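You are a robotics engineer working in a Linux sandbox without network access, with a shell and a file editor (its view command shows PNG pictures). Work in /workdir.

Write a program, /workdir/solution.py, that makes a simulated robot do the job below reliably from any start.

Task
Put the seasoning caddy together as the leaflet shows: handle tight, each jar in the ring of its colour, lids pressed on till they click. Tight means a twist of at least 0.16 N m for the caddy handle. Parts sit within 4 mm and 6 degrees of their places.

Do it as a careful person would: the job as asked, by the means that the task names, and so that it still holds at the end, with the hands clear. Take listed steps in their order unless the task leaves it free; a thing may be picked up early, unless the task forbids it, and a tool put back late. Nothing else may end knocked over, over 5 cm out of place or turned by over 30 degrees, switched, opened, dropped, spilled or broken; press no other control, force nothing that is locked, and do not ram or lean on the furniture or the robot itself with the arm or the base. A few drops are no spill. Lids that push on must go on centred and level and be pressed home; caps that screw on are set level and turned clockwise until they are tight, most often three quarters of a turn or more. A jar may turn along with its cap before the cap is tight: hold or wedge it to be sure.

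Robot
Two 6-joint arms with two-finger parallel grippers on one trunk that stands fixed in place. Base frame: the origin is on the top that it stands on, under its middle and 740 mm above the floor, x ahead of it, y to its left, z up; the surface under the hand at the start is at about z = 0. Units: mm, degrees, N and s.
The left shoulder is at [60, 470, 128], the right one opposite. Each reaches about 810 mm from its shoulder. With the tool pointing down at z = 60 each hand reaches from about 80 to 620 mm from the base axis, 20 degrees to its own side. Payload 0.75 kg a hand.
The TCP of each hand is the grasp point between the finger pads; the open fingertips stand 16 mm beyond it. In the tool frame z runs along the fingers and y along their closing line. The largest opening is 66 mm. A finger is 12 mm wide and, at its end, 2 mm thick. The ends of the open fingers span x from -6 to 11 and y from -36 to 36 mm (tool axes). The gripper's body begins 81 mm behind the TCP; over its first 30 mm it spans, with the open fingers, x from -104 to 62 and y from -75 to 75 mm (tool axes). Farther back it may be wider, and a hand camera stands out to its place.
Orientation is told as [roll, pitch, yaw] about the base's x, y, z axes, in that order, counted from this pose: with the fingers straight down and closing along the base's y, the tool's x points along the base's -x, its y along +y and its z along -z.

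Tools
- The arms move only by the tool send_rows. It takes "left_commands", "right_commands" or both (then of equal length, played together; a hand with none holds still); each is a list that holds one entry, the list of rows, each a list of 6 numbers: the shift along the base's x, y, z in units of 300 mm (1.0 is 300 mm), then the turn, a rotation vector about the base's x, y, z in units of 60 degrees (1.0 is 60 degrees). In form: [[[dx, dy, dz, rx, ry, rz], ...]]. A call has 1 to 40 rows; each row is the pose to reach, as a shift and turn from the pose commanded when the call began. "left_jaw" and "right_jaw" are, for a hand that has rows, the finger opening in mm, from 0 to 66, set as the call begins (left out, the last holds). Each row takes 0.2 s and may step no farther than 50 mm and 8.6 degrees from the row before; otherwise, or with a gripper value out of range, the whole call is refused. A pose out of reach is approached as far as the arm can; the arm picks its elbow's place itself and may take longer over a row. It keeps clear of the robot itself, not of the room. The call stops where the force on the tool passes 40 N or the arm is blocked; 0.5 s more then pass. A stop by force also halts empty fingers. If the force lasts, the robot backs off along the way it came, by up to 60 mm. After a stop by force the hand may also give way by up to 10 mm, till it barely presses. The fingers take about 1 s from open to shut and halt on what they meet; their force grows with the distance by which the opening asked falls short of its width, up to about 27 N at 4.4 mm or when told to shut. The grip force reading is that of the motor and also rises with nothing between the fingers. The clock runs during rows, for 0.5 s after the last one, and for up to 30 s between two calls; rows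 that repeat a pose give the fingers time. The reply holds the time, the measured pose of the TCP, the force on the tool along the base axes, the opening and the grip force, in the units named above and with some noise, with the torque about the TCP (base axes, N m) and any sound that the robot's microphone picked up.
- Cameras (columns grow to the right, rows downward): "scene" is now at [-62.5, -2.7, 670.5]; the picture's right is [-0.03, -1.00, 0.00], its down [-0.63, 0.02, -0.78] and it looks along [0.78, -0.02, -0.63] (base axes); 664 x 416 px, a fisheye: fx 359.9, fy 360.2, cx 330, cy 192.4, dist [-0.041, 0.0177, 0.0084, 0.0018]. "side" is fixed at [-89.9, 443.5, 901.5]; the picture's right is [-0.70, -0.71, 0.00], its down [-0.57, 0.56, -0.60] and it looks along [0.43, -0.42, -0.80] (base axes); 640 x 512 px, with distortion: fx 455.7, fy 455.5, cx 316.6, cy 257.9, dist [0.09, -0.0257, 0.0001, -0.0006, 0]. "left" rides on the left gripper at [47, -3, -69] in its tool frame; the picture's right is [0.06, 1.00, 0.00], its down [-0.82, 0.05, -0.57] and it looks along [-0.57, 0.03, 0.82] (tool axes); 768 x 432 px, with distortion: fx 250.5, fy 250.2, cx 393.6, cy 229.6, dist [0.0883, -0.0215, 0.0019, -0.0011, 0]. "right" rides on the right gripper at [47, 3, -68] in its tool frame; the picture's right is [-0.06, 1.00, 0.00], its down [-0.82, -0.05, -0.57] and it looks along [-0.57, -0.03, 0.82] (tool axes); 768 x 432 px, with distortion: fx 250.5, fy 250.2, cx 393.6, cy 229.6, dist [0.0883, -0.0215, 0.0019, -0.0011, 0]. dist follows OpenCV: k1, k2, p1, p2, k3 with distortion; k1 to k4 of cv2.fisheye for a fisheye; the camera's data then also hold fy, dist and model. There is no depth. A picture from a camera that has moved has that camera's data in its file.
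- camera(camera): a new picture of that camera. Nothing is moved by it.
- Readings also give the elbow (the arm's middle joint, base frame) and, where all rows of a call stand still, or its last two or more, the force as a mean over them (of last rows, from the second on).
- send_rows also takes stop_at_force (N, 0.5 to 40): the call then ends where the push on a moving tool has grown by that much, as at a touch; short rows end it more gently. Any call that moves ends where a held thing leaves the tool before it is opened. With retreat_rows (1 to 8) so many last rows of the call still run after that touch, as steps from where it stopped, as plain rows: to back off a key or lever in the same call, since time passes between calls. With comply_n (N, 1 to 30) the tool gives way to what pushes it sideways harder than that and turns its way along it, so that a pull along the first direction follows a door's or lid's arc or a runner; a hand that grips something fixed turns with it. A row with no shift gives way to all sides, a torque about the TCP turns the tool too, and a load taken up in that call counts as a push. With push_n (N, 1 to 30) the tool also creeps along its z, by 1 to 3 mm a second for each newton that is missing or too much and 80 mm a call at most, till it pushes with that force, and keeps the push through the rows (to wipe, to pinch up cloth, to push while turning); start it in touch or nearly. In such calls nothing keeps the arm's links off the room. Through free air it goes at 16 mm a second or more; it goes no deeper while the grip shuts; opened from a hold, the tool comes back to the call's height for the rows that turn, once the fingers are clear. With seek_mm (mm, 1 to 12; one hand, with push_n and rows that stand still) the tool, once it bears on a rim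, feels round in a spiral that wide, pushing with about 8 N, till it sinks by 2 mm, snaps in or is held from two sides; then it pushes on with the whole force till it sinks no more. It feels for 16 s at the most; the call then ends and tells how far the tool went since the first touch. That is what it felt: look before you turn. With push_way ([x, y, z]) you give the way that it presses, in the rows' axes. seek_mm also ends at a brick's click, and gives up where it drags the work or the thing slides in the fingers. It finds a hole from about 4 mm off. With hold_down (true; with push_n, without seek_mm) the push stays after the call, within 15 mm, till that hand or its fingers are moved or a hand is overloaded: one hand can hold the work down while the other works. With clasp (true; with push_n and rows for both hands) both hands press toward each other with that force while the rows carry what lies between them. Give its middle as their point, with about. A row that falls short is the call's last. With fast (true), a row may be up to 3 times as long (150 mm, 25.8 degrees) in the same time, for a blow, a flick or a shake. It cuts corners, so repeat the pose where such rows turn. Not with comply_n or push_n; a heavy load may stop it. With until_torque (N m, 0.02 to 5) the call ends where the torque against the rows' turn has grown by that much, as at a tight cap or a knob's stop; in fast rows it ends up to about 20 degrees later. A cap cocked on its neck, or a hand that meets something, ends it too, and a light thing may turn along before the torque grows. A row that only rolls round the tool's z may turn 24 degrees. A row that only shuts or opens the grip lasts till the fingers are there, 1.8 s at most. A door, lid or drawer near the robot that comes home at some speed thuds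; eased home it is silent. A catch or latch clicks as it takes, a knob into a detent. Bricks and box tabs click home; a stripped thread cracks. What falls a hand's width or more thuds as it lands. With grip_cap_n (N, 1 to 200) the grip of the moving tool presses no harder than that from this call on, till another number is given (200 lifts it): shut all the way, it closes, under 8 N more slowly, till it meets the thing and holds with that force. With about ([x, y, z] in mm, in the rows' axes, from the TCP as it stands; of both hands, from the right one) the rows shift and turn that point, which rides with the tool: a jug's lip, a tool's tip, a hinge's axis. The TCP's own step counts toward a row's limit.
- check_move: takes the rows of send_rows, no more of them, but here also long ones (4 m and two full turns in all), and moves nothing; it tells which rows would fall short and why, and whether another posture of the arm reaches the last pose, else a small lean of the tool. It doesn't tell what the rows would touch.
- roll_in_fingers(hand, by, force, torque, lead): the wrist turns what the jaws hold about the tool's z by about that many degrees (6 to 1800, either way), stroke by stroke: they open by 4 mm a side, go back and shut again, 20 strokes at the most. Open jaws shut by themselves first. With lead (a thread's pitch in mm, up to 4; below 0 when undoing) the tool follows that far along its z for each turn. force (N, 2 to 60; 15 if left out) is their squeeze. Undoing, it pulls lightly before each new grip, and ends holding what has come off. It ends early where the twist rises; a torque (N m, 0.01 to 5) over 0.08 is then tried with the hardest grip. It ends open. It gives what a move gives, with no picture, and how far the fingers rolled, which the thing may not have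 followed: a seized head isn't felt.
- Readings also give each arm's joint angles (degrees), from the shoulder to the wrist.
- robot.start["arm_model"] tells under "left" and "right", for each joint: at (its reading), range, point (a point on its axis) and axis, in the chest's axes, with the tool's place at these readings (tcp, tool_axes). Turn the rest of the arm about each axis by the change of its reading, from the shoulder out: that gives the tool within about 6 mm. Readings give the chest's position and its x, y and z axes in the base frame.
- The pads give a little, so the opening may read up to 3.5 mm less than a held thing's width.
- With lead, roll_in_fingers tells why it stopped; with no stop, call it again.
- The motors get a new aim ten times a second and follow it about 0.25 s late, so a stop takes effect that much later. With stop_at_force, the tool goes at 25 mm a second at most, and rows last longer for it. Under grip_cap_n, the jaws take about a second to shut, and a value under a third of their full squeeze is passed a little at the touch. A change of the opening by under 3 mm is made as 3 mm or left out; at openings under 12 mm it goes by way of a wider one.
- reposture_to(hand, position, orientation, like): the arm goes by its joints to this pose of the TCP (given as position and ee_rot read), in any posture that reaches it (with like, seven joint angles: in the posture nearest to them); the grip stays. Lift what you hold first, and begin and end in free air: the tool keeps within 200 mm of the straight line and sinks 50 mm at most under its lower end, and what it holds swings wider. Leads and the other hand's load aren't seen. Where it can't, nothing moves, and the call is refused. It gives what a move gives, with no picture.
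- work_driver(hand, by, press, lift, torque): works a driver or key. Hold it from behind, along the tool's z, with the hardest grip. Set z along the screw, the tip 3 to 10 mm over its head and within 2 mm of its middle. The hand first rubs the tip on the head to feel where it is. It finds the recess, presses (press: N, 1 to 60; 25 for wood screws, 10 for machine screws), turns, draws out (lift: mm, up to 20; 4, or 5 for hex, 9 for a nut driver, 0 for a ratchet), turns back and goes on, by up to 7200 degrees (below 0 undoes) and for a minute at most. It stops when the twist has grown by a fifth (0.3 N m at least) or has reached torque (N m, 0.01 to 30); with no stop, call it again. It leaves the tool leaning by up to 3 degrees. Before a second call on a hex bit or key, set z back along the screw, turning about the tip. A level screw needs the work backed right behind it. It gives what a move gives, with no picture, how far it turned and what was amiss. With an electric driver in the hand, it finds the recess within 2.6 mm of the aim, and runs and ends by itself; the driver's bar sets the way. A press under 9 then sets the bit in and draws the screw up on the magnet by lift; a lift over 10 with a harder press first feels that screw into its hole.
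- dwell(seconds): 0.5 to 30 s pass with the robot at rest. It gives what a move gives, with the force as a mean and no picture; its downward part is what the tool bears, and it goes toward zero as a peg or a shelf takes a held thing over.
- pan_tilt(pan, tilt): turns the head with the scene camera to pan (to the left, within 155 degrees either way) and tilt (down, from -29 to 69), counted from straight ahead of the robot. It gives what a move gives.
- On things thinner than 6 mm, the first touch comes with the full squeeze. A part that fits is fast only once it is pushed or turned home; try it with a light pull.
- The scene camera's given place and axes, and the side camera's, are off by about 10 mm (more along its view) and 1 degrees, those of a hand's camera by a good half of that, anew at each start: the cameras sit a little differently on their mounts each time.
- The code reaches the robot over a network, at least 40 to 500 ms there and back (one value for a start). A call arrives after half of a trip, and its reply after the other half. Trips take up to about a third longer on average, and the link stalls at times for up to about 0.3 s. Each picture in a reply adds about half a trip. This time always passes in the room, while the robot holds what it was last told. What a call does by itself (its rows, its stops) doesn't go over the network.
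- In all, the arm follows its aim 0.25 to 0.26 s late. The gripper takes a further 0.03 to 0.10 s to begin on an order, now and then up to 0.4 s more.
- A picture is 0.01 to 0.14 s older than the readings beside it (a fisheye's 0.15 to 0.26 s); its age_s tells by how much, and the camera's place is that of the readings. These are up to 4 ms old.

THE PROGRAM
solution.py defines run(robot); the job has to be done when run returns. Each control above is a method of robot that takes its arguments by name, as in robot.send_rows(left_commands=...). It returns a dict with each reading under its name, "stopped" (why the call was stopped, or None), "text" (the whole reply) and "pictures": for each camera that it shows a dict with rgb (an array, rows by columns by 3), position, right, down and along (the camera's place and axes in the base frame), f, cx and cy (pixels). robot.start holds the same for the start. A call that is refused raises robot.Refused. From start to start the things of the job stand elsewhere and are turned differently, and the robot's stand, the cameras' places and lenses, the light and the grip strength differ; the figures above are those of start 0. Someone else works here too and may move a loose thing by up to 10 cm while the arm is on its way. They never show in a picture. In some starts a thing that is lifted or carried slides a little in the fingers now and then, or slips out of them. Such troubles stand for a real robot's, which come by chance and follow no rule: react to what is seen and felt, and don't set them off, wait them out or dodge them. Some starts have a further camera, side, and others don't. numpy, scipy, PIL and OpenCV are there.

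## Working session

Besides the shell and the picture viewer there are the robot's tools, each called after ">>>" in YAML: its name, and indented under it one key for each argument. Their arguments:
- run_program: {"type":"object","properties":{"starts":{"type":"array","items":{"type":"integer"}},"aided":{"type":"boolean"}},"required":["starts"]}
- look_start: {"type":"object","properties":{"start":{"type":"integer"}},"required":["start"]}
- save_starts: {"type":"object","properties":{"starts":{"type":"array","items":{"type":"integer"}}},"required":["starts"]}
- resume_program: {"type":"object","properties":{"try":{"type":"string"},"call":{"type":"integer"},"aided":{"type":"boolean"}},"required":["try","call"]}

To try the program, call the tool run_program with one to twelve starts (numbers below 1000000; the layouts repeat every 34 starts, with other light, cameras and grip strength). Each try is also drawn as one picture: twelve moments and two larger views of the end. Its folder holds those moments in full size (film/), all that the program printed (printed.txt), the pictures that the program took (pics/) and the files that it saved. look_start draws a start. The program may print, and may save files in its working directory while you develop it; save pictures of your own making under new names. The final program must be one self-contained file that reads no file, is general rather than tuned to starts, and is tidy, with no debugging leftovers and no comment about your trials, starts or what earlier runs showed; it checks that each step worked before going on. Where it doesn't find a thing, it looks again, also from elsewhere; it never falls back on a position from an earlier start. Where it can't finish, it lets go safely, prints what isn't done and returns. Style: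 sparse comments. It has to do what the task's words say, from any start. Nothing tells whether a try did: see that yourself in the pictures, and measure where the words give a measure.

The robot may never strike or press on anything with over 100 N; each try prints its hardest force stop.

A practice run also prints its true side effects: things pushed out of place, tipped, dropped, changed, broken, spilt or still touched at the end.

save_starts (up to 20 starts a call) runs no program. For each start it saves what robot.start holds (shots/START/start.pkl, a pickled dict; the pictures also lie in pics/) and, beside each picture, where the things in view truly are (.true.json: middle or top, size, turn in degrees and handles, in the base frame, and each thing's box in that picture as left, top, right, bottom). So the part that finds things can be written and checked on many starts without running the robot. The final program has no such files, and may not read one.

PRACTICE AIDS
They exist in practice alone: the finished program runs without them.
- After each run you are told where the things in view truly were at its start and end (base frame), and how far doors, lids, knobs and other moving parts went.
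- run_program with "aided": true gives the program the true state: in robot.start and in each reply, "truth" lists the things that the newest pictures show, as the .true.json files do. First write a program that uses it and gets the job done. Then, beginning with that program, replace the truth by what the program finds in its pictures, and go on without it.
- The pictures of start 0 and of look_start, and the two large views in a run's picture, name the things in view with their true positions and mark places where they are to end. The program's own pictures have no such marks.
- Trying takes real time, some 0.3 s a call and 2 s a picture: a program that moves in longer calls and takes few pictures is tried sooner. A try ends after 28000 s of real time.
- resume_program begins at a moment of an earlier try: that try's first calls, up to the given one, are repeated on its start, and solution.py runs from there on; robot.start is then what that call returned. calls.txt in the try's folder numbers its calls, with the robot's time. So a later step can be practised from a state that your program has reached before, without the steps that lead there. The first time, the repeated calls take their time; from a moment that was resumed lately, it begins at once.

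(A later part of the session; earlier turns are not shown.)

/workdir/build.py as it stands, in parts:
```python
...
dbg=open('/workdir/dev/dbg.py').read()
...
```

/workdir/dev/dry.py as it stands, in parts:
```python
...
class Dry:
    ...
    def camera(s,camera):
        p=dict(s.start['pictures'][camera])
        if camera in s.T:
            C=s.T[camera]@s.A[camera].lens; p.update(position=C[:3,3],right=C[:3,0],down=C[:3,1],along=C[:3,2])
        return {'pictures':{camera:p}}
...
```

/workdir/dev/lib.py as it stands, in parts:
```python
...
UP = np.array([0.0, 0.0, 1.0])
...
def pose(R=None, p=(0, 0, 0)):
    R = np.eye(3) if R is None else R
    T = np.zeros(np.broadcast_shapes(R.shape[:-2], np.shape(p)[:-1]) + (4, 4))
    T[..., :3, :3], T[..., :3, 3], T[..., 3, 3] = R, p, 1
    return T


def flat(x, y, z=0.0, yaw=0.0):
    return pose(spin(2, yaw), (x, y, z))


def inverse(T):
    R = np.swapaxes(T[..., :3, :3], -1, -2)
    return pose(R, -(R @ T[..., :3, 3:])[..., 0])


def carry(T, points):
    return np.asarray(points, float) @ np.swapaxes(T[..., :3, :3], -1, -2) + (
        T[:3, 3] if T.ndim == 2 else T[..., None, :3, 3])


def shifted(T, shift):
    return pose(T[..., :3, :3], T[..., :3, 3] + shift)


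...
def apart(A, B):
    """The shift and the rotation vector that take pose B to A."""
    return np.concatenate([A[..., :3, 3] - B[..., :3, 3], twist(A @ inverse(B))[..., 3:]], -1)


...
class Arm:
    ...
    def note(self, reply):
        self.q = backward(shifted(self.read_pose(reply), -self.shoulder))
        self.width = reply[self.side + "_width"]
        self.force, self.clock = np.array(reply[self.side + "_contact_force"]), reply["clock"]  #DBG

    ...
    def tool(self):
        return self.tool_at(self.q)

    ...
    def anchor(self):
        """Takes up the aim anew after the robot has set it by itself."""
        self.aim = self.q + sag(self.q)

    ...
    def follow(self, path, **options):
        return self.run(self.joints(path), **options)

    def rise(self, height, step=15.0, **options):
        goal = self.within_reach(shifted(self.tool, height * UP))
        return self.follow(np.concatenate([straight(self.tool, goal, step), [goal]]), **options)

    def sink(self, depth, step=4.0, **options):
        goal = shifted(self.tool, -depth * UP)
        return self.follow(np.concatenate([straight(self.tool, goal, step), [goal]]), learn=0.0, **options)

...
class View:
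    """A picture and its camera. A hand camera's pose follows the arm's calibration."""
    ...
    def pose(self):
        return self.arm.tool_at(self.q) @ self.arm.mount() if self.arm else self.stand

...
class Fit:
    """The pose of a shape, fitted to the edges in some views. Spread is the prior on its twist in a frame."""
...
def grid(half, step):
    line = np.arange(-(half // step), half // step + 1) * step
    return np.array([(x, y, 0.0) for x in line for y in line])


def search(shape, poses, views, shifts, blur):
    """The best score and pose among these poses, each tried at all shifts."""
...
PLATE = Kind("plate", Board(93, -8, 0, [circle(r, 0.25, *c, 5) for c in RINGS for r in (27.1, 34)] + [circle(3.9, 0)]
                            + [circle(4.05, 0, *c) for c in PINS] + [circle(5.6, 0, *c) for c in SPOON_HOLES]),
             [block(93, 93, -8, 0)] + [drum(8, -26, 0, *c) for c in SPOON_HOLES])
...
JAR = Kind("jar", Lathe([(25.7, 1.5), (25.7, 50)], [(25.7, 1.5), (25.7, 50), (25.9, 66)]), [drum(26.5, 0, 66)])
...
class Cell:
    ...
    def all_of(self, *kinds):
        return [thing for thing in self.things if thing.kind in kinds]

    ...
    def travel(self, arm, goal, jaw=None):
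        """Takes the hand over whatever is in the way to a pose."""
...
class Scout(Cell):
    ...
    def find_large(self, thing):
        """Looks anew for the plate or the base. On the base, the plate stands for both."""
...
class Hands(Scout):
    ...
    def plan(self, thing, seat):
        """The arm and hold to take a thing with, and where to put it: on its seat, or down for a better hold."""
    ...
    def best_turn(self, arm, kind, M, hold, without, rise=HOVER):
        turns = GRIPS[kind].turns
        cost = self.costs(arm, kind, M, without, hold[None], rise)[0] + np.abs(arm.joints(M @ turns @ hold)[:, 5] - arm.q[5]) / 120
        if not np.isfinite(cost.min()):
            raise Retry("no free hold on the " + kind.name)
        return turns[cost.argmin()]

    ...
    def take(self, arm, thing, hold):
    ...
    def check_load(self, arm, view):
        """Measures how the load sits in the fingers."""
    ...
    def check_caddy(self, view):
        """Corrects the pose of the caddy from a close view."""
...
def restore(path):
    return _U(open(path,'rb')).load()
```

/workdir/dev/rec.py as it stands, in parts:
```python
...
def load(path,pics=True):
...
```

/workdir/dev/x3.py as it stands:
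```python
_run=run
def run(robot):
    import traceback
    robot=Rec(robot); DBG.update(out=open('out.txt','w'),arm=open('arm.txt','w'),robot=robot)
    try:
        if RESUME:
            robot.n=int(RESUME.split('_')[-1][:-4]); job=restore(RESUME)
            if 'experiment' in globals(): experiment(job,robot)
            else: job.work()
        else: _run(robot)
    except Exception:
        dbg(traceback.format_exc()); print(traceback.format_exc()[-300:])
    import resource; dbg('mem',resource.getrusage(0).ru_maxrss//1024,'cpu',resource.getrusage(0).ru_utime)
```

```bash
cd /workdir && cat src/j_hands.py src/k_job.py; cat build.py; cat dev/e3.py
```

```text
# ---------------------------------------------------------------- taking and putting

class Grip:
    """How a kind of thing is held: a point of it lies between the pads at some depth of the fingers."""

    def __init__(self, point, depth, width, opening, pitch, frames=None, foot=((0, 0, 0),)):
        self.point, self.width, self.opening, self.foot = np.array(point, float), width, opening, foot
        self.pad = np.array([3.0, 0, depth])
        pitches = np.arange(-pitch, pitch + 1, 5 if pitch > 40 else 7.5)
        holds = pose(tool_turn(0, pitches), self.point) @ flat(*-self.pad)
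        self.holds = holds if frames is None else np.concatenate([frame @ holds for frame in frames])
        self.turns = pose(spin(2, np.arange(0, 360, 15) if frames is None else np.zeros(1)))


GRIPS = {
    SPACER: Grip((0, 0, 15), 12, 16, 36, 55),
    HANDLE: Grip((0, 0, 80), 8, 28, 48, 55),
    JAR: Grip((0, 0, 52), 8, 52, 66, 30),
    LID: Grip((0, 0, 19.5), 11.5, 17.6, 40, 30),
    SPOON: Grip((0, 0, 85), 8, 9, 30, 30, [flat(0, 0, 0, a) for a in (90, -90)]),
    PLATE: Grip((0, 0, -4), 10, 30, 52, 30, [flat(*42 * side, 0, bearing(side) + a) for side in SIDES for a in (0, 180)], np.c_[PINS, np.zeros(4)]),
}
GRIPS[SPACER].turns = np.concatenate([GRIPS[SPACER].turns, pose(spin(1, 180), 26 * UP) @ GRIPS[SPACER].turns])
SCREWING_HOLD = pose(DOWNWARD, 84 * UP)
GRIPS[HANDLE].holds = np.concatenate([[SCREWING_HOLD], GRIPS[HANDLE].holds])
HOVER = 50.0


class Seat:
    """A place for a thing on another, or on the table. The thing enters it from some height on."""

    def __init__(self, on, local, entry=0.0, colour=None, finish=None, final=True):
        self.on, self.local, self.entry, self.colour, self.finish, self.final = on, local, entry, colour, finish, final
        self.thing = None

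    @property
    def pose(self):
        return self.on.pose @ self.local if self.on else self.local


def squared_up(kind, M):
    """The pose of a round thing that leans, turned on its axis so that its y is level."""
    if kind in (PLATE, SPOON) or not 3 < lean_of(M) < 177:
        return M
    return pose(spin(2, bearing(M[:3, 2])) @ spin(1, lean_of(M)), M[:3, 3])


class Hands(Scout):
    """Plans holds, takes things and puts them on their seats."""

    def costs(self, arm, kind, M, without, holds=None, rise=HOVER):
        """What each hold costs at each turn of a thing at this pose; infinite where it can't be had."""
        grip = GRIPS[kind]
        T = M @ grip.turns @ (grip.holds if holds is None else holds)[:, None]
        shape, T = T.shape[:2], T.reshape(-1, 4, 4)
        slack = np.minimum(arm.slack(T), arm.slack(shifted(T, rise * UP)) + 6)
        tilt, heel = 180 - lean_of(T), np.degrees(np.arcsin(np.abs(T[:, 2, 1]).clip(0, 1)))
        cost, fit = np.full(len(T), np.inf), (slack > 1) & (tilt < 60) & (heel < 30)
        if fit.any():
            T, balls = T[fit], hand_balls(grip.opening)
            room = [self.room(arm, shifted(T, z * UP), balls, without) for z in (0, 6, 22, rise)]
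            own = np.min([clearance(arm, shifted(T, z * UP), balls, [Thing(kind, M)]) for z in (3, 15, 30)], 0) if kind is not PLATE else 9
            free = np.minimum(np.min(room[1:], 0), own + 4)
            cost[fit] = np.where((room[0] > -0.5) & (free > 2), 0.25 * np.maximum(8 - free, 0) ** 2, np.inf)
        cost += 0.02 * np.maximum(18 - slack, 0) ** 2 + (tilt / 20) ** 2 + (heel / 8) ** 2
        return cost.reshape(shape)

    def take_costs(self, thing):
        M = squared_up(thing.kind, thing.pose)
        return np.array([self.costs(arm, thing.kind, M, [thing]).min(1) for arm in self.arms])

    def put_costs(self, kind, seat, without=()):
        costs = np.array([self.costs(arm, kind, seat.pose, without, rise=max(seat.entry + 25, 40)).min(1) for arm in self.arms])
        if kind is HANDLE and seat.final:
            costs[:, 1:] = np.inf
        return costs

    def spare_seats(self, thing, near, count=5):
        """Free places where a thing can be set down for a while, the handiest to these points first."""
        if thing.kind is PLATE:
            return [Seat(None, pose(thing.pose[:3, :3] @ spin(2, a), thing.pose[:3, 3]), final=False) for a in (90, 180, 270)] + [
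                Seat(self.base, flat(0, 0, PLATE_TOP, a), 18, final=False) for a in (90, 180, 270)]
        if thing.kind is SPOON:
            seats = [Seat(self.plate, flat(*hole, -24, bearing(hole) + a), 24, final=False) for hole in SPOON_HOLES for a in (0, 180)]
            return [seat for seat in seats if all(norm(seat.pose[:3, 3] - spoon.pose[:3, 3]) > 20 for spoon in self.all_of(SPOON) if spoon is not thing)]
        spots, r = patch((110, 500), (-420, 420), 15), thing.kind.high[0]
        others = [other for other in self.things if other is not thing]
        raised = gaps(self.all_of(MAT, RACK), spots[:, None] + circle(r + 8, 5, gap=10)[:, :3]) < 0
        spots[:, 2] = MAT_TOP * raised.all(1)
        free = np.min([gaps(others, spots + z * UP, 90.0) + np.where(z < 40, 0, 10) for z in (60,)], 0)
        low = np.min(gaps(others, spots[:, None] + np.vstack([circle(r + 14, 7, gap=8), circle(r / 2, 7)])[:, :3]), 1)
        cost = sum(np.maximum(norm(spots[:, :2] - point[:2]) - 400, 0) ** 2 for point in near) / 100 + np.maximum(70 - free, 0) * 4
        cost += 0.05 * norm(spots - self.base.pose[:3, 3])
        cost[(raised.any(1) != raised.all(1)) | (low < 6)] = np.inf
        seats = []
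        while len(seats) < count and np.isfinite(cost.min()):
            seats.append(Seat(None, flat(*spots[cost.argmin()]), final=False))
            cost[norm(spots - spots[cost.argmin()]) < 50] = np.inf
        return seats

    def plan(self, thing, seat):
        """The arm and hold to take a thing with, and where to put it: on its seat, or down for a better hold."""
        takes, puts = self.take_costs(thing), self.put_costs(thing.kind, seat, [thing])
        best = ((takes + puts).min(), takes + puts, seat)
        if best[0] > 13 + takes.min() + puts.min() - 1 and np.isfinite(takes.min() + puts.min()):
            near = [self.arms[costs.min(1).argmin()].shoulder for costs in (takes, puts)]
            for spare in self.spare_seats(thing, near):
                between = self.put_costs(thing.kind, spare, [thing])
                cost = 12 + (takes + between).min() + (between + puts).min()
                if cost < best[0]:
                    best = (cost, takes + between, spare)
        if not np.isfinite(best[0]):
            raise Retry("no hold on the " + thing.name + " gets it to its place")
        side, hold = np.unravel_index(best[1].argmin(), takes.shape)
        dbg('plan', thing.name, thing.middle, lean_of(thing.pose), self.arms[side].side, 'hold', hold, 'cost', best[0], takes.min(), puts.min(), 'to', best[2].pose[:3, 3], best[2].final)  #DBG
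        return self.arms[side], GRIPS[thing.kind].holds[hold], best[2]

    def best_turn(self, arm, kind, M, hold, without, rise=HOVER):
        turns = GRIPS[kind].turns
        cost = self.costs(arm, kind, M, without, hold[None], rise)[0] + np.abs(arm.joints(M @ turns @ hold)[:, 5] - arm.q[5]) / 120
        if not np.isfinite(cost.min()):
            raise Retry("no free hold on the " + kind.name)
        return turns[cost.argmin()]

    def spot(self, thing, view):
        """Corrects the pose of a thing from a close view; tells whether it is there."""
        for other in self.all_of(JAR, LID, HANDLE, SPOON):
            if other is not thing and (thing.kind is PLATE or norm(other.middle - view.pose[:3, 3]) < norm(thing.middle - view.pose[:3, 3]) - 30):
                view.hide_thing(other.kind, other.pose)
        score, M = examine(thing.kind, [thing.pose], [view], 10)
        dbg('  spot', thing.name, score, apart(M, thing.pose))  #DBG
        show(view, 'spot', (thing.kind.shape, M))  #DBG
        if score > 0.25:
            thing.pose = M
        return score > 0.25

    def take(self, arm, thing, hold):
        kind, grip = thing.kind, GRIPS[thing.kind]
        thing.pose = squared_up(kind, thing.pose)
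        thing.pose = thing.pose @ self.best_turn(arm, kind, thing.pose, hold, [thing])
        self.doubted = thing
        self.travel(arm, shifted(thing.pose @ hold, HOVER * UP), grip.opening)
        if not self.spot(thing, self.shoot(arm)):
            raise Retry("the " + thing.name + " is not where it was")
        T = thing.pose @ hold
        arm.follow(straight(arm.tool, shifted(T, 14 * UP), 15)[[*range(1), -1, -1]])
        miss = arm.arrive(shifted(T, 3 * UP), [grip.pad], 1.0, 3)
        if miss[2] > -2:
            arm.sink(3 + miss[2])
        arm.set_jaw(0)
        dbg('  closed', arm.width, twist(inverse(T) @ arm.tool))  #DBG
        if abs(arm.width + 1.5 - grip.width) > 4.5:
            raise Retry("the fingers missed the " + thing.name)
        stray = twist(flat(*-grip.pad) @ inverse(arm.tool) @ thing.pose @ hold @ flat(*grip.pad)) * [1, 0, 1, 0, 1, 0]
        arm.load, arm.grip = thing, flat(*grip.pad) @ untwist(stray) @ flat(*-grip.pad) @ inverse(hold)
        arm.rise(HOVER)

    def check_load(self, arm, view):
        """Measures how the load sits in the fingers."""
        kind, grip, tool = arm.load.kind, GRIPS[arm.load.kind], arm.tool
        if arm.width + 1.5 < grip.width - 4.5:
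            raise Retry("the " + kind.name + " is no longer held")
        frame, M = tool @ flat(*grip.pad), tool @ arm.grip
        tips = frame @ pose(spin(1, np.arange(-15, 16, 3))) @ inverse(frame) @ M
        slid = search(kind.shape, tips, [view], grid(12, 1.5)[:, [0, 2, 1]] @ tool[:3, :3].T, 1.2)[1]
        tries = [Fit(kind.shape, start, [view], [spread, 0.7, spread, 1, 2 * spread, 3], (4, 3, 2, 1.5), frame) for start, spread in ((M, 1), (slid, 2))]
        scores = [likeness(kind, fit.pose, [view]) for fit in tries]
        found = tries[int(scores[1] > scores[0] + 0.06)].pose
        dbg('  load', arm.width, np.array(scores), *[twist(inverse(frame) @ fit.pose @ inverse(M) @ frame) for fit in tries])  #DBG
        show(view, 'load', (kind.shape, found))  #DBG
        arm.grip = inverse(tool) @ found
        view.hide_thing(kind, found)

    def check_caddy(self, view):
        """Corrects the pose of the caddy from a close view."""
        shown = self.plate if self.plate.done else self.base
        for other in self.all_of(SPACER, HANDLE, JAR, LID, SPOON):
            if other is not view.arm.load and norm(other.middle - shown.pose[:3, 3]) < 170 and (other.kind is not SPACER or shown is self.base):
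                view.hide_thing(other.kind, other.pose)
        M = search(shown.kind.shape, [shown.pose @ flat(0, 0, 0, a) for a in (-3, 0, 3)], [view], grid(8, 1), 1.2)[1]
        fit = Fit(shown.kind.shape, M, [view], [3, 3, 0.7, 0.15, 0.15, 2], (4, 3, 2, 1.5), prior=shown.pose)
        dbg('  caddy', fit.share, fit.count, apart(fit.pose, shown.pose))  #DBG
        show(view, 'caddy', (shown.kind.shape, fit.pose))  #DBG
        if fit.count < 60 or view.arm.load is self.plate:
            return
        if fit.share < 0.35:
            self.doubted = self.base
            raise Retry("the caddy is not where it was")
        level = flat(*fit.pose[:3, 3], yaw_of(fit.pose))
        self.move_caddy(level @ inverse(shown.pose) @ self.base.pose)

    def put(self, arm, seat):
        thing, grip = arm.load, GRIPS[arm.load.kind]
        turned = self.best_turn(arm, thing.kind, seat.pose, inverse(arm.grip), [thing], seat.entry + 25)
        for attempt in range(3):
            self.travel(arm, shifted(seat.pose @ turned @ inverse(arm.grip), (seat.entry + 22) * UP))
            view = self.shoot(arm)
            self.check_load(arm, view)
            if seat.on:
                self.check_caddy(view)
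            T = shifted(seat.pose @ turned @ inverse(arm.grip), (seat.entry + 4) * UP)
            arm.arrive(T, carry(arm.grip @ inverse(turned), grip.foot), 0.7 if seat.on else 2.5)
            if self.lower(arm, seat):
                break
            arm.rise(seat.entry + 15 - self.height_over(arm, seat))
        else:
            raise Retry("the " + thing.name + " doesn't go into its place")
        self.let_go(arm, seat, turned)

    @staticmethod
    def height_over(arm, seat):
        return (arm.tool @ arm.grip @ flat(*arm.load.kind.middle * (arm.load.kind is SPACER)))[2, 3] - seat.pose[2, 3] - 13 * (arm.load.kind is SPACER)

    def lower(self, arm, seat):
        """Lowers the load step by step till it bears; tells whether it has got home."""
        sought = False
        for _ in range(9):
            before = self.height_over(arm, seat)
            step = min(before + 2, 11)
            arm.sink(step)
            now = self.height_over(arm, seat)
            dbg('    sink', step, before, now, arm.force, (arm.tool @ arm.grip - seat.pose)[:2, 3])  #DBG
            if now < 1.5 or step < 11 and now < 4:
                return True
            if before - now < 0.5 * step:
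                if sought or not seat.on:
                    return now < 4
                sought = True
                reply = arm.send(arm.aim[None], seek_mm=4, push_n=8, push_way=[0, 0, -1])
                dbg('    seek', self.height_over(arm, seat), reply['text'].replace('\n', ' ')[-300:])  #DBG
        return False

    def let_go(self, arm, seat, turned):
        thing, grip = arm.load, GRIPS[arm.load.kind]
        if seat.finish:
            seat.finish(arm, seat)
        arm.set_jaw(grip.opening)
        arm.load, thing.pose = None, seat.pose @ turned
        arm.rise(HOVER)
        self.doubted = thing
        if not self.spot(thing, self.shoot(arm)):
            raise Retry("the " + thing.name + " didn't stay where it was put")
        if seat.final:
            seat.thing, thing.done = thing, True
            thing.pose = seat.pose if thing.kind is not PLATE else flat(*thing.pose[:3, 3], yaw_of(thing.pose))


# ---------------------------------------------------------------- the job

class Job(Hands):
    def __init__(self, robot):
        super().__init__(robot)
        self.doubted, self.todo = None, None

    def fill(self, kind, seats):
        """Brings a thing of this kind to each seat, the hardest seat first."""
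        faults = 0
        while any(not seat.thing for seat in seats):
            checkpoint(self)  #DBG
            try:
                self.find_all(kind)
                thing, seat = self.next_pair(kind, [seat for seat in seats if not seat.thing])
                arm, hold, stop = self.plan(thing, seat)
                self.take(arm, thing, hold)
                self.put(arm, stop)
                dbg('PUT', thing.name, stop.final, arm.clock)  #DBG
            except Retry as why:
                dbg('RETRY', why)  #DBG
                faults += 1
                if faults > 3:
                    raise GiveUp(str(why))
                self.recover()

    def next_pair(self, kind, seats):
        things = [thing for thing in self.all_of(kind) if not thing.done]
        takes = [self.take_costs(thing) for thing in things]
        pairs = []
        for seat in seats:
            puts = self.put_costs(kind, seat, things)
            options = [(min((take + puts).min(), 14 + take.min() + puts.min(), 999), i) for i, take in enumerate(takes)
                       if not seat.colour or things[i].colour == seat.colour]
            if options:
                cost, i = min(options)
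                pairs.append((cost if cost < 999 else -1, things[i], seat))
        if not pairs:
            raise Retry("a " + kind.name + " is missing")
        return max(pairs, key=lambda pair: pair[0])[1:]

    def recover(self):
        for arm in self.arms:
            if arm.load:
                raise GiveUp("holding")
            if not arm.parked:
                arm.set_jaw(max(arm.width, 30) + 10)
                arm.rise(40)
        thing, self.doubted = self.doubted, None
        if thing in (self.plate, self.base):
            self.find_large(thing)
        elif thing:
            self.find_again(thing)

    def tighten(self, arm, seat):
        reply = self.robot.roll_in_fingers(hand=arm.side, by=1440, force=20, torque=0.25, lead=1.0)
        arm.note(reply)
        arm.anchor()
        dbg('  roll', reply['text'].replace('\n', ' '))  #DBG

    def press(self, arm, seat):
        for _ in range(6):
            reply = arm.sink(4)
            dbg('    press', self.height_over(arm, seat), arm.force, 'click' in reply['text'], reply['text'].replace('\n', ' ')[-120:])  #DBG
            if "click" in reply["text"]:
                break

    def steps(self):
        """The leaflet's steps: a kind of thing and its seats."""
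        return [(SPACER, [Seat(self.base, flat(*pin, BOARD_TOP), 36) for pin in PINS]),
                (PLATE, [Seat(self.base, flat(0, 0, PLATE_TOP), 18)]),
                (HANDLE, [Seat(self.base, flat(0, 0, PLATE_TOP + 2), 8, finish=self.tighten)]),
                (JAR, [Seat(self.plate, flat(*ring, BOARD_TOP - PLATE_TOP), 34, colour) for colour, ring in self.rings.items()]),
                (LID, [Seat(jar, flat(0, 0, 63), 3, finish=self.press) for jar in self.all_of(JAR)]),
                (SPOON, [Seat(self.plate, flat(*hole, -24, bearing(hole)), 24) for hole in SPOON_HOLES])]

    def work(self):
        try:
            if not self.todo:
                self.take_stock()
                self.todo = self.steps()
            for kind, seats in self.todo:
                try:  #DBG
                    self.fill(kind, seats)
                except (GiveUp, Retry) as why:  #DBG
                    dbg('GIVEUP', why)  #DBG
                    if kind is not HANDLE or any(arm.load for arm in self.arms): raise  #DBG
        except (GiveUp, Retry) as why:
            print("Not finished:", why)
        for arm in self.arms:
            self.park(arm)


def run(robot):
    Job(robot).work()
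# build.py final | build.py dbg [runs/X/ck_N.pkl [dev/experiment.py]]
import glob,sys,re
src=''.join(open(f).read() for f in sorted(glob.glob('/workdir/src/[a-z]_*.py')))
dbg=open('/workdir/dev/dbg.py').read()
open('/workdir/dev/lib.py','w').write(src+'\n'+dbg)
if len(sys.argv)>1:
    if sys.argv[1]=='final': src=''.join(l for l in src.splitlines(True) if not l.rstrip().endswith('#DBG'))
    else:
        src+='\n'+dbg+'\nimport sys; sys.path.insert(0,"/workdir/dev")\nfrom rec import Rec\nRESUME=%r\n'%('/workdir/'+sys.argv[2] if len(sys.argv)>2 and sys.argv[2]!='-' else None)
        src+=open('/workdir/dev/x3.py').read()+(open(sys.argv[3]).read() if len(sys.argv)>3 else '')
    compile(src,'solution.py','exec')
    open('/workdir/solution.py','w').write(src.rstrip()+'\n')
def adopt(job,robot):
    for a in job.arms: a.note(robot.start); a.anchor(); a.load=None; a.parked=False
    for a in job.arms: a.rise(20)
    job.arms[0].parked=True
def probe(job,arm,seat,turned,n,span,seed=0):
    rng=np.random.default_rng(seed); out=[]
    for i in range(n):
        if i%8==0:
            job.travel(arm,shifted(seat.pose@turned@inverse(arm.grip),(seat.entry+22)*UP)); view=job.shoot(arm)
            keep=arm.grip; job.check_load(arm,view); 
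            if i: arm.grip=keep
            else: job.check_caddy(view)
        off=np.r_[rng.uniform(-span,span,2),0]
        T=shifted(seat.pose@turned@inverse(arm.grip),(seat.entry+4)*UP+off)
        arm.follow(np.array([shifted(T,12*UP),shifted(T,6*UP),T,T])); rows=[]
        for k in range(5):
            M=arm.tool@arm.grip@inverse(turned); rows.append(np.r_[M[:3,3]-seat.pose[:3,3]-seat.entry*UP,arm.force[2]])
            if k==4 or arm.force[2]>6.5: break
            arm.sink(3.5)
        out.append(np.array(rows)); dbg('probe',*rows)
    return out
def experiment(job,robot):
    adopt(job,robot); job.find_large(job.plate)
    seat=[s for s in job.todo[3][1] if s.colour=='white'][0]; jar=[j for j in job.all_of(JAR) if j.colour=='white'][0]
    arm,hold,_=job.plan(jar,seat); job.take(arm,jar,hold)
    turned=job.best_turn(arm,JAR,seat.pose,inverse(arm.grip),[jar],60)
    dbg('tool',(seat.pose@turned@inverse(arm.grip))[:3,:3].T, seat.pose[:3,3])
    pickle.dump(probe(job,arm,seat,turned,48,2.5),open('probe.pkl','wb'))
```

```bash
cd /workdir && cat dev/dbg.py dev/x3.py dev/rec.py dev/log.sh dev/ov.py dev/pics.py dev/calls.py; ls runs; ls dev
```

```text
import pickle
DBG={'out':None,'robot':None,'arm':None}
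def _fmt(x):
    if isinstance(x,(np.ndarray,)): return '['+' '.join(f'{v:.1f}'.rstrip('0').rstrip('.').replace('-0','0') if abs(v)<.05 else (f'{v:.1f}' if abs(v)<100 else f'{v:.0f}') for v in x.ravel().astype(float))+']'
    if isinstance(x,(float,np.floating)): return f'{x:.2f}'
    return str(x)
def dbg(*a,to='out'):
    if DBG.get(to): print(getattr(DBG['robot'],'n',''),*map(_fmt,a),file=DBG[to],flush=True)
def overlay(view,items,size=None,zoom=2,gamma=.8):
    im=(255*(view.picture['rgb'][...,::-1]/255.)**gamma).astype(np.uint8); U=[]
    for shape,M in items:
        T=inverse(view.pose)@M; P,_=shape.edges(inverse(T)[:3,3]); U.append(view.pixels(carry(T,P)))
    if size=='auto':
        u=np.clip(U[0],0,im.shape[1::-1]) if len(U[0]) else np.array([[384,216.]]); size=max(np.ptp(u,axis=0).max()*1.3,160); zoom=420/size; o=(u.min(0)+u.max(0))/2-size/2
    elif size: o=(U[0].min(0)+U[0].max(0))/2-size/2
    else: o=np.zeros(2)
    W=(int(size*zoom+.5),)*2 if size else (int(im.shape[1]*zoom),int(im.shape[0]*zoom))
    im=cv2.warpAffine(im,np.array([[zoom,0,-o[0]*zoom],[0,zoom,-o[1]*zoom]]),W,flags=cv2.INTER_CUBIC)
    for u in U:
        for p,s in zip(u,view.sees(u)): cv2.circle(im,tuple(((p-o)*zoom*16).astype(int).tolist()),14,(255,255,0) if s else (0,0,255),-1,cv2.LINE_AA,4)
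    return im
def show(view,tag,*items):
    if DBG['out'] and DBG['robot']:
        im=overlay(view,items,'auto'); s=f"{DBG['robot'].n} {tag}"
        cv2.putText(im,s,(3,14),0,.5,(0,0,0),3); cv2.putText(im,s,(3,14),0,.5,(0,255,255),1)
        cv2.imwrite(f"ov_{DBG['robot'].n:04d}_{tag}.jpg",im)
class _P(pickle.Pickler):
    def persistent_id(s,o):
        if o is DBG['robot']: return 'robot'
        if isinstance(o,Kind): return 'K'+[k for k,v in globals().items() if v is o][0]
        if isinstance(o,type) and globals().get(o.__name__) is o: return 'K'+o.__name__
class _U(pickle.Unpickler):
    def persistent_load(s,i): return DBG['robot'] if i=='robot' else globals()[i[1:]]
def checkpoint(job):
    if DBG['out'] and hasattr(DBG['robot'],'f'):
        with open(f"ck_{DBG['robot'].n}.pkl",'wb') as f: _P(f).dump(job)
def restore(path):
    return _U(open(path,'rb')).load()
_run=run
def run(robot):
    import traceback
    robot=Rec(robot); DBG.update(out=open('out.txt','w'),arm=open('arm.txt','w'),robot=robot)
    try:
        if RESUME:
            robot.n=int(RESUME.split('_')[-1][:-4]); job=restore(RESUME)
            if 'experiment' in globals(): experiment(job,robot)
            else: job.work()
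        else: _run(robot)
    except Exception:
        dbg(traceback.format_exc()); print(traceback.format_exc()[-300:])
    import resource; dbg('mem',resource.getrusage(0).ru_maxrss//1024,'cpu',resource.getrusage(0).ru_utime)
import pickle, numpy as np, os, cv2
class Rec:
    def __init__(s,robot):
        s.r=robot; s.Refused=robot.Refused; s.start=robot.start; s.n=0
        s.f=open('log.pkl','wb'); s.put('start',{},robot.start)
    def put(s,name,k,r):
        d=dict(r); d['pictures']={}
        for c,p in r.get('pictures',{}).items():
            q={a:b for a,b in p.items() if a!='rgb'}
            q['jpg']=cv2.imencode('.jpg',p['rgb'][...,::-1],[cv2.IMWRITE_JPEG_QUALITY,98,cv2.IMWRITE_JPEG_SAMPLING_FACTOR,cv2.IMWRITE_JPEG_SAMPLING_FACTOR_444])[1]
            d['pictures'][c]=q
        pickle.dump((s.n,name,k,d),s.f); s.f.flush()
    def __getattr__(s,name):
        def call(**k):
            s.n+=1
            r=getattr(s.r,name)(**k); s.put(name,k,r); return r
        return call
def load(path,pics=True):
    out=[]
    with open(path if path.endswith('.pkl') else path+'/log.pkl','rb') as f:
        while True:
            try: e=pickle.load(f)
            except EOFError: break
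            if pics:
                for p in e[3]['pictures'].values(): p['rgb']=cv2.imdecode(p.pop('jpg'),1)[...,::-1].copy()
            out.append(e)
    return out
#!/bin/bash
# log.sh run from to [file]
awk -v a=$2 -v b=$3 '($1+0>=a && $1+0<=b) || $1 !~ /^[0-9]/' $1/${4:-out}.txt | grep -v "travel.*margin [0-9]" | cut -c1-${W:-170}
import sys,glob,cv2,numpy as np
run=sys.argv[1]; fs=[f for a in sys.argv[2:] for f in sorted(glob.glob(f'{run}/ov_{int(a):04d}_*.jpg' if a.isdigit() else f'{run}/ov_*{a}*.jpg'))]
S=420 if len(fs)<=6 else 320 if len(fs)<=12 else 250; cols=min(len(fs),1280//S)
ims=[cv2.resize(cv2.imread(f),(S,S),interpolation=cv2.INTER_AREA) for f in fs[:25]]
while len(ims)%cols: ims.append(0*ims[0])
cv2.imwrite('/workdir/view/a.png',np.vstack([np.hstack(ims[i:i+cols]) for i in range(0,len(ims),cols)]))
import sys; sys.path.insert(0,'/workdir/dev')
from rec import load
import cv2, numpy as np
run=sys.argv[1]; scale=float(sys.argv[2]); ns=[int(a) for a in sys.argv[3:]]
ims=[]
for n,name,k,r in load(run,False):
    if n in ns and r['pictures']:
        p=list(r['pictures'].values())[0]; im=cv2.imdecode(p['jpg'],1); im=(255*(im/255.)**.8).astype(np.uint8)
        im=cv2.resize(im,(int(768*scale),int(432*scale)),interpolation=cv2.INTER_AREA); cv2.putText(im,str(n),(3,14),0,.5,(0,255,255)); ims.append(im)
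cols=max(1,int(2/scale+.01))
while len(ims)%cols: ims.append(0*ims[0])
cv2.imwrite('/workdir/view/a.png',np.vstack([np.hstack(ims[i:i+cols]) for i in range(0,len(ims),cols)]))
import sys; sys.path.insert(0,'/workdir/dev')
from rec import load
import re, numpy as np
run=sys.argv[1]; a,b=int(sys.argv[2]),int(sys.argv[3])
for n,name,k,r in load(run,False):
    if a<=n<=b:
        side='left' if 'left_commands' in k or k.get('hand')=='left' else 'right'
        kk={x:(len(y[0]) if x.endswith('commands') else y) for x,y in k.items()}
        t=[l for l in r['text'].split('\n') if not re.match(r'(left_|right_|clock|chest|head|left joints|right joints)',l)]
        print(n,name,kk,*( [r['clock'],r[side+'_position'],r[side+'_joint angles'],r[side+'_contact_force'],r[side+'_width']] if 'clock' in r and side+'_position' in r else []),' | '.join(t)[:400] if name!='camera' else '')
003_start2
004_start2
005_start2
006_start2
006_start9
007_start2
008_start0
008_start14
008_start27
009_start0
009_start1
009_start10
009_start16
009_start17
009_start2
009_start24
009_start29
009_start3
009_start31
009_start4
009_start8
010_start2
010_start5
011_start12
011_start5
012_start12
012_start5
013_start5
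014_start5
015_start5
__pycache__
cal.py
cal008.pkl
cal9_0.pkl
cal9_1.pkl
cal9_10.pkl
cal9_16.pkl
cal9_17.pkl
cal9_2.pkl
cal9_24.pkl
cal9_29.pkl
cal9_3.pkl
cal9_31.pkl
cal9_4.pkl
cal9_8.pkl
calls.py
d8.py
d9.py
dbg.py
dry.py
e1.py
e2.py
e3.py
geo.py
kin.pkl
lib.py
log.sh
meas.py
mounts.pkl
ov.py
pics.py
plot.py
plot_tmp.py
rec.py
t1.py
t10.py
t11.py
t12.py
t13.py
t14.py
t15.py
t16.py
t17.py
t18.py
t19.py
t2.py
t20.py
t21.py
t22.py
t23.py
t24.py
t25.py
t26.py
t27.py
t28.py
t3.py
t30.py
t31.py
t32.py
t33.py
t34.py
t35.py
t4.py
t5.py
t6.py
t7.py
t8.py
t9.py
truth.py
vis.py
x1.py
x2.py
x3.py
```

View /workdir/start0/pics/000_scene.png

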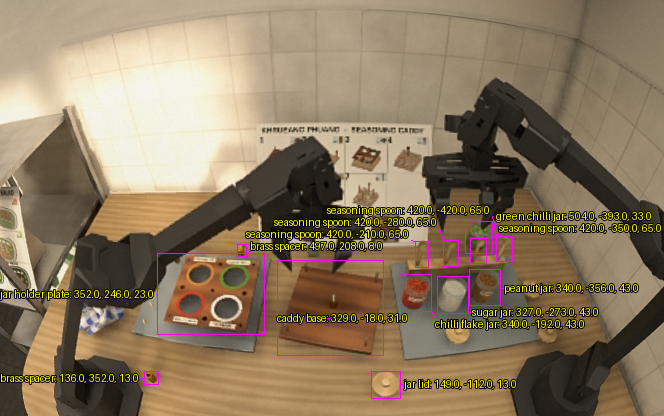

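```bash
cd /workdir && cat runs/015_start5/out.txt | cut -c1-220 | head -70; cat start0/pics/000_scene.true.json 2>/dev/null | head -5; ls shots/5 shots/5/pics
```

```text
227   travel right [230 -151 197] margin 7.00
229   travel right [306 -114 209] margin 7.00
231   travel right [327 -207 194] margin 7.00
233 find_large plate 0.76 [3.8 -3.2 0 0 0 2.5]
233 plan jar [286 -386 42.5] 0.44 right hold 4 cost 0.00 0.00 0.00 to [262 -177 16.0] True
233   travel right [284 -388 119] margin 7.00
235   spot jar 0.77 [-0.3 0.4 0.5 0.9 0.4 0]
237     arrive [-1.0 0.4 0.9] 1.11
238     arrive [-0.4 -2.0 1.2] 2.02
239     arrive [0 -0.8 -0.8] 0.82
241   closed 51.60 [-0.8 0.4 0.8 -0.2 0.1 0]
242 tool [0 1.0 0 1.0 0 0 0 0 -1.0] [262 -177 16.0]
242   travel right [262 -180 131] margin 7.00
244   load 51.60 [0.5 0.5] [0.1 -0.5 0.3 -0.2 -0.1 -0.1] [0.2 -0.1 1.4 0.9 -9.6 1.2]
244   caddy 0.87 178 [0.1 -0.1 -0.1 0 0 -0.1]
249 probe [0.4 -0.8 2.9 0.9] [0.8 -1.5 1.1 1.6] [1.0 -1.4 -0.8 1.4] [1.3 -0.9 -2.3 1.7] [1.2 -0.2 -3.0 4.9]
253 probe [-2.2 -2.1 5.7 1.6] [-2.2 -2.0 1.7 2.2] [-1.8 -1.1 -2.5 1.3] [-1.2 -0.6 -5.0 7.4]
257 probe [1.7 1.4 5.5 1.0] [1.4 1.3 1.0 1.2] [1.3 1.8 -2.6 4.1] [0.7 2.2 -4.5 10.3]
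260 probe [2.8 0.1 2.3 1.1] [2.7 0.3 -1.2 2.9] [1.8 1.1 -2.0 9.0]
264 probe [-0.9 2.2 3.1 0] [-0.4 2.8 -0.4 0.2] [0.7 4.0 -3.6 2.1] [0.5 4.6 -3.9 7.5]
268 probe [1.9 -1.0 5.1 1.5] [1.8 -1.5 1.1 1.5] [1.7 -2.0 -1.8 2.2] [0.5 -1.5 -3.7 7.5]
272 probe [2.1 -2.8 2.8 0.4] [2.4 -2.6 0.8 1.4] [1.7 -2.2 -2.7 1.4] [1.0 -1.7 -3.4 6.9]
277 probe [0.2 -1.1 3.9 0.8] [-0.6 -0.5 0.9 1.2] [-1.5 0.1 -1.6 1.0] [-1.5 0.2 -3.7 2.1] [-1.2 0.8 -5.0 6.2]
277   travel right [262 -182 132] margin 7.16
279   load 51.60 [0.5 0.6] [0.1 0 -0.3 0.5 -0.1 0.8] [0.4 0.1 -1.9 -1.2 9.3 -0.1]
283 probe [2.4 -2.2 6.3 3.1] [2.3 -2.0 2.9 1.2] [2.1 -2.2 -1.1 2.2] [1.8 -1.3 -2.4 7.0]
287 probe [-2.6 -0.4 3.1 1.6] [-2.5 -0.5 -0.6 1.9] [-1.8 -0.4 -3.6 2.1] [-1.7 -0.3 -4.9 9.5]
291 probe [-1.0 -1.0 2.9 1.0] [-0.7 -0.9 -1.0 2.1] [-0.6 -0.3 -3.8 2.3] [-0.2 0 -5.1 7.9]
296 probe [-0.5 -0.7 2.7 -0.9] [0.8 0.5 1.1 1.7] [1.2 1.2 -1.3 1.6] [1.3 1.8 -2.5 3.9] [1.2 1.8 -2.6 4.6]
300 probe [1.3 -0.5 4.6 0.8] [1.9 -0.1 1.3 0.8] [2.0 0.1 -1.8 0.9] [2.0 1.0 -2.5 7.1]
304 probe [2.5 4.4 6.1 1.5] [2.2 4.2 2.4 2.5] [1.9 3.8 -1.9 1.9] [0.6 5.2 -4.3 8.8]
308 probe [0.7 0.3 3.5 1.0] [1.7 0.3 0.1 1.6] [1.8 1.3 -2.4 3.4] [1.3 1.7 -2.8 7.1]
312 probe [1.5 -0.6 4.7 2.1] [2.5 -0.9 0.2 1.1] [1.9 0 -2.4 5.7] [0.8 1.0 -5.3 8.2]
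312   travel right [262 -182 132] margin 6.70
314   load 51.60 [0.5 0.6] [-0.5 0 0.2 0.9 -0.3 1.4] [0.1 -0.2 -2.2 -1.0 11.8 0.2]
319 probe [-2.1 2.8 4.0 1.6] [-1.5 3.3 1.9 1.8] [-1.2 3.5 -0.5 1.2] [-0.8 3.6 -3.7 1.9] [-0.8 3.8 -4.7 6.1]
324 probe [1.5 -0.8 3.8 0.6] [1.3 -1.2 1.0 1.9] [1.2 -1.7 -1.1 0.7] [0.6 -2.0 -2.6 3.5] [0.1 -1.7 -3.1 5.0]
328 probe [-0.3 0.9 6.6 1.8] [-0.5 0.4 2.2 1.1] [-1.4 0.9 -2.6 2.0] [-1.7 1.3 -5.3 8.4]
332 probe [1.0 0.2 2.2 1.0] [1.3 0.5 -0.9 2.3] [1.1 1.7 -1.8 5.8] [1.3 2.4 -2.7 7.8]
337 probe [0.3 -1.6 5.8 1.3] [1.1 -1.0 2.7 2.6] [1.5 -0.5 -0.5 0.9] [1.7 0.9 -2.6 3.0] [0.5 2.1 -5.2 6.6]
341 probe [1.1 -0.7 2.6 1.3] [1.8 -1.7 -0.8 1.9] [1.4 -1.8 -3.1 3.9] [0.6 -1.3 -3.7 7.7]
345 probe [-0.5 0.9 4.0 1.1] [-0.5 0.9 -0.1 1.6] [0.4 2.1 -3.4 1.8] [0.7 2.2 -5.0 7.7]
349 probe [-0.8 2.4 3.4 2.5] [-1.2 1.2 -0.2 1.6] [-1.2 1.3 -2.9 2.0] [-1.1 1.2 -5.2 6.8]
349   travel right [262 -182 132] margin 6.86
351   load 51.60 [0.5 0.6] [-0.6 0 0.3 1.1 -0.5 1.8] [0 -0.1 -2.2 0 12.1 0]
356 probe [-2.8 2.4 5.1 1.6] [-2.7 2.5 2.1 1.3] [-3.1 2.7 -1.1 0.8] [-2.6 2.8 -4.6 1.3] [-2.8 3.3 -5.1 9.6]
359 probe [1.2 -0.4 3.4 1.2] [1.6 -1.0 0.5 2.5] [1.8 -1.4 -0.9 8.0]
363 probe [3.9 -2.8 4.6 1.3] [3.8 -3.0 1.6 1.0] [4.1 -3.2 -0.2 5.7] [4.3 -2.1 -0.2 8.3]
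368 probe [0.8 -2.9 3.0 1.0] [0.2 -3.8 0.5 0.9] [-0.4 -4.4 -2.8 1.3] [-1.3 -4.3 -5.0 0.7] [-1.3 -3.4 -6.2 7.7]
373 probe [-1.9 1.8 3.8 1.8] [-2.0 2.1 1.0 1.0] [-1.5 3.0 -1.3 1.7] [-1.3 3.3 -3.6 1.9] [-1.0 3.5 -4.6 5.9]
378 probe [-0.5 -2.3 5.3 1.2] [0 -2.0 2.3 1.8] [0 -1.7 -0.9 1.9] [-0.1 -2.0 -2.7 1.8] [-0.4 -1.8 -3.0 4.5]
382 probe [-1.8 -0.1 4.4 2.1] [-2.1 -0.5 1.3 1.3] [-2.8 -1.7 -2.5 1.0] [-3.0 -2.4 -5.9 7.1]
386 probe [-2.2 -1.4 3.5 1.3] [-2.0 -0.9 0.3 1.5] [-1.4 0.2 -3.1 1.6] [-1.3 0.8 -5.4 6.6]
386   travel right [262 -182 132] margin 6.54
388   load 51.60 [0.5 0.6] [0.5 0.4 -0.8 0.2 -0.6 0.5] [4.2 0.1 13.6 -1.5 3.7 -1.7]
392 probe [0.3 1.2 3.2 1.8] [0.4 1.8 0 2.5] [-0.4 3.5 -3.2 3.6] [-0.2 4.3 -4.5 7.4]
396 probe [-0.1 2.7 4.5 1.7] [0.5 2.2 0.6 0.3] [0.8 3.0 -2.7 4.1] [0.7 3.9 -3.5 7.2]
400 probe [-1.3 -2.7 3.6 0.7] [-1.2 -2.8 -1.1 1.3] [-1.2 -2.7 -6.1 3.4] [-0.8 -2.1 -6.3 9.9]
404 probe [-0.5 2.0 3.4 1.7] [-0.3 2.5 0.3 1.6] [-0.3 2.6 -3.7 1.9] [-0.1 3.3 -5.0 9.1]
409 probe [-0.3 2.9 2.6 1.5] [-0.1 2.9 -0.5 1.3] [-0.1 2.3 -3.5 1.9] [0 2.4 -5.0 4.6] [0 2.6 -5.0 8.0]
413 probe [2.0 -0.3 6.2 1.6] [2.4 0.1 1.9 1.3] [1.9 -0.1 -2.0 1.2] [1.4 0.7 -2.8 7.5]
417 probe [0.7 2.4 4.9 0.6] [0.8 2.4 0.9 1.6] [0.8 3.0 -3.5 1.1] [0.4 3.6 -5.0 8.6]
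421 probe [1.0 -0.5 3.5 1.7] [1.2 -0.6 1.4 1.1] [2.0 -0.2 -1.9 1.3] [1.9 0.3 -2.4 8.8]
421   travel right [262 -182 132] margin 8.51
423   load 51.60 [0.5 0.5] [-0.1 -0.1 0 1.0 -0.7 1.5] [1.4 -0.3 -2.7 -1.4 8.9 -0.5]
428 probe [1.4 0.1 3.6 0.4] [1.4 0 1.5 2.2] [1.8 0.1 -0.7 0.9] [1.5 0.3 -2.4 1.8] [0.3 -0.3 -5.6 1.7]
433 probe [1.8 -0.3 3.5 1.0] [1.1 0.1 0.5 1.7] [0.4 -0.2 -1.8 1.6] [0.3 -0.3 -3.5 0.4] [-0.4 -0.9 -5.6 1.3]
438 probe [-4.9 2.0 3.2 1.3] [-4.5 2.8 1.4 1.5] [-4.1 3.5 -1.2 1.3] [-3.2 4.8 -3.2 1.8] [-3.0 5.3 -4.9 4.9]
442 probe [1.9 3.5 5.4 1.4] [2.3 2.9 2.4 1.8] [2.5 2.8 -0.9 2.5] [2.7 3.9 -1.0 8.4]
447 probe [1.1 0.3 4.4 1.2] [1.1 0.1 0.6 1.9] [0.6 1.2 -2.2 3.4] [0 2.4 -3.8 5.0] [-0.2 2.4 -4.8 8.1]
shots/5:
pics
start.pkl

shots/5/pics:
000_left.json
000_left.png
000_left.true.json
000_right.json
000_right.png
000_right.true.json
000_scene.json
000_scene.png
000_scene.true.json
000_side.json
000_side.png
000_side.true.json
```

```bash
cd /workdir && python3 - <<'E'
import json
d=json.load(open('shots/5/pics/000_scene.true.json'))
print(json.dumps(d)[:1500])
E
cat > dev/t36.py <<'E'
import sys; sys.path.insert(0,'/workdir/dev')
from lib import *
from rec import load
job=restore('runs/011_start5/ck_225.pkl'); arm=job.arms[1]
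L=load('runs/015_start5')
P=job.plate.pose@flat(0,0,0,2.5); P[:2,3]+=[3.8,-3.2]
for n,name,k,r in L:
    if name=='camera' and n>=244:
        arm.width=51.6
        v=View(r['pictures']['right'],arm)
        M=search(PLATE.shape,[P@flat(0,0,0,a) for a in (-3,0,3)],[v],grid(8,1),1.2)[1]
        f=Fit(PLATE.shape,M,[v],[3,3,3,1,1,2],(4,3,2,1.5))
        print(n,f.share.round(2),f.count,apart(f.pose,P).round(1),carry(f.pose,[[42,-42,0]]).round(1))
E
python3 dev/t36.py
```

```text
{"time_s": 0.0, "things": [{"name": "caddy base", "centre": [300.0, -130.0, 31.0], "size": [190.0, 190.0, 62.0], "yaw": -90.0, "tilt": 0, "foot_top_z": [0.0, 62.0], "box": [317, 141, 422, 236]}, {"name": "brass spacer", "centre": [167.0, 232.0, 13.0], "size": [16.0, 15.0, 26.0], "yaw": -54.0, "tilt": 0, "foot_top_z": [0.0, 26.0], "box": [191, 260, 202, 274]}, {"name": "brass spacer", "centre": [440.0, 229.0, 23.0], "size": [16.0, 15.0, 26.0], "yaw": -114.0, "tilt": 0, "foot_top_z": [10.0, 36.0], "box": [198, 147, 208, 159]}, {"name": "brass spacer", "centre": [515.0, 274.0, 13.0], "size": [16.0, 15.0, 26.0], "yaw": -156.0, "tilt": 0, "foot_top_z": [0.0, 26.0], "box": [185, 128, 195, 140]}, {"name": "brass spacer", "centre": [331.0, 305.0, 13.0], "size": [16.0, 15.0, 26.0], "yaw": 80.0, "tilt": 0, "foot_top_z": [0.0, 26.0], "box": [164, 194, 175, 206]}, {"name": "jar holder plate", "centre": [325.0, 110.0, 23.0], "size": [186.0, 186.0, 26.0], "yaw": -90.0, "tilt": 0, "foot_top_z": [10.0, 36.0], "box": [208, 145, 301, 234]}, {"name": "chilli flake jar", "centre": [446.0, -231.0, 38.0], "size": [53.0, 53.0, 66.0], "yaw": -152.0, "tilt": 14, "foot_top_z": [-3.0, 79.0], "box": [386, 105, 411, 141]}, {"name": "seasoning spoon", "centre": [420.0, -310.0, 65.0], "size": [21.0, 9.0, 110.0], "yaw": -90.0,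 "tilt": 0, "foot_top_z": [10.0, 120.0], "box": [431, 105, 446, 131]}, {"name": "sugar jar", "centre": [288.0, -382.0, 43.0], "size": [53.0, 53.0, 66.0], "yaw": 77.0, "tilt": 0, "foot_
244 0.67 260 [ 0.  -0.  -0.2  0.1  0.  -0.1] [[ 262.2 -176.5   49.8]]
279 0.6 284 [-0.4  0.4 -0.   0.1 -0.1  0.1] [[ 261.9 -176.1   49.8]]
314 0.66 271 [ 0.2  1.1 -0.2  0.1 -0.   0.1] [[ 262.5 -175.5   49.7]]
351 0.64 275 [-0.9  1.2 -0.2  0.1  0.   0. ] [[ 261.3 -175.4   49.7]]
388 0.63 280 [-1.9  1.2 -0.1  0.1 -0.1  0.1] [[ 260.4 -175.4   49.8]]
423 0.63 278 [-0.   2.4 -0.2  0.1 -0.   0.1] [[ 262.3 -174.2   49.7]]
```

```bash
cd /workdir && cat > dev/e4.py <<'E'
def adopt(job,robot):
    for a in job.arms: a.note(robot.start); a.anchor(); a.load=None; a.parked=False
    for a in job.arms: a.rise(20)
    job.arms[0].parked=True
def tell(robot,arm,names):
    r=robot.camera(camera=arm.side); t=r['truth']; t=t['things'] if isinstance(t,dict) else t
    return [(x['centre'],x['tilt'],x['foot_top_z']) for x in t if x['name'] in names], View(r['pictures'][arm.side],arm)
def experiment(job,robot):
    adopt(job,robot); job.find_large(job.plate)
    seat=[s for s in job.todo[3][1] if s.colour=='white'][0]; jar=[j for j in job.all_of(JAR) if j.colour=='white'][0]
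    arm,hold,_=job.plan(jar,seat); job.take(arm,jar,hold)
    turned=job.best_turn(arm,JAR,seat.pose,inverse(arm.grip),[jar],60)
    names=('sugar jar','jar holder plate')
    for i,off in enumerate([(0,0),(-3,0),(0,3),(3,0),(0,-3)]):
        job.travel(arm,shifted(seat.pose@turned@inverse(arm.grip),(seat.entry+22)*UP)); t,view=tell(robot,arm,names)
        keep=arm.grip; job.check_load(arm,view); job.check_caddy(view)
        if i: arm.grip=keep
        dbg('hover',(arm.tool@arm.grip@flat(0,0,33))[:3,3],job.plate.pose[:3,3],t)
        T=shifted(seat.pose@turned@inverse(arm.grip),(seat.entry+4)*UP+np.r_[off,0])
        arm.follow(np.array([shifted(T,12*UP),shifted(T,6*UP),T,T])); hits=0
        for k in range(9):
            M=arm.tool@arm.grip@inverse(turned); t,view=tell(robot,arm,names)
            f=Fit(PLATE.shape,job.plate.pose,[view],[3,3,3,1,1,2],(4,3,2,1.5))
            dbg('  p',off,M[:3,3]-seat.pose[:3,3]-seat.entry*UP,arm.force,(M@flat(0,0,33))[:3,3],t,apart(f.pose,job.plate.pose))
            hits+=arm.force[2]>6.5
            if hits>2: break
            arm.sink(3.5)
E
python3 build.py dbg runs/011_start5/ck_225.pkl dev/e4.py
```

```text
(no output)
```

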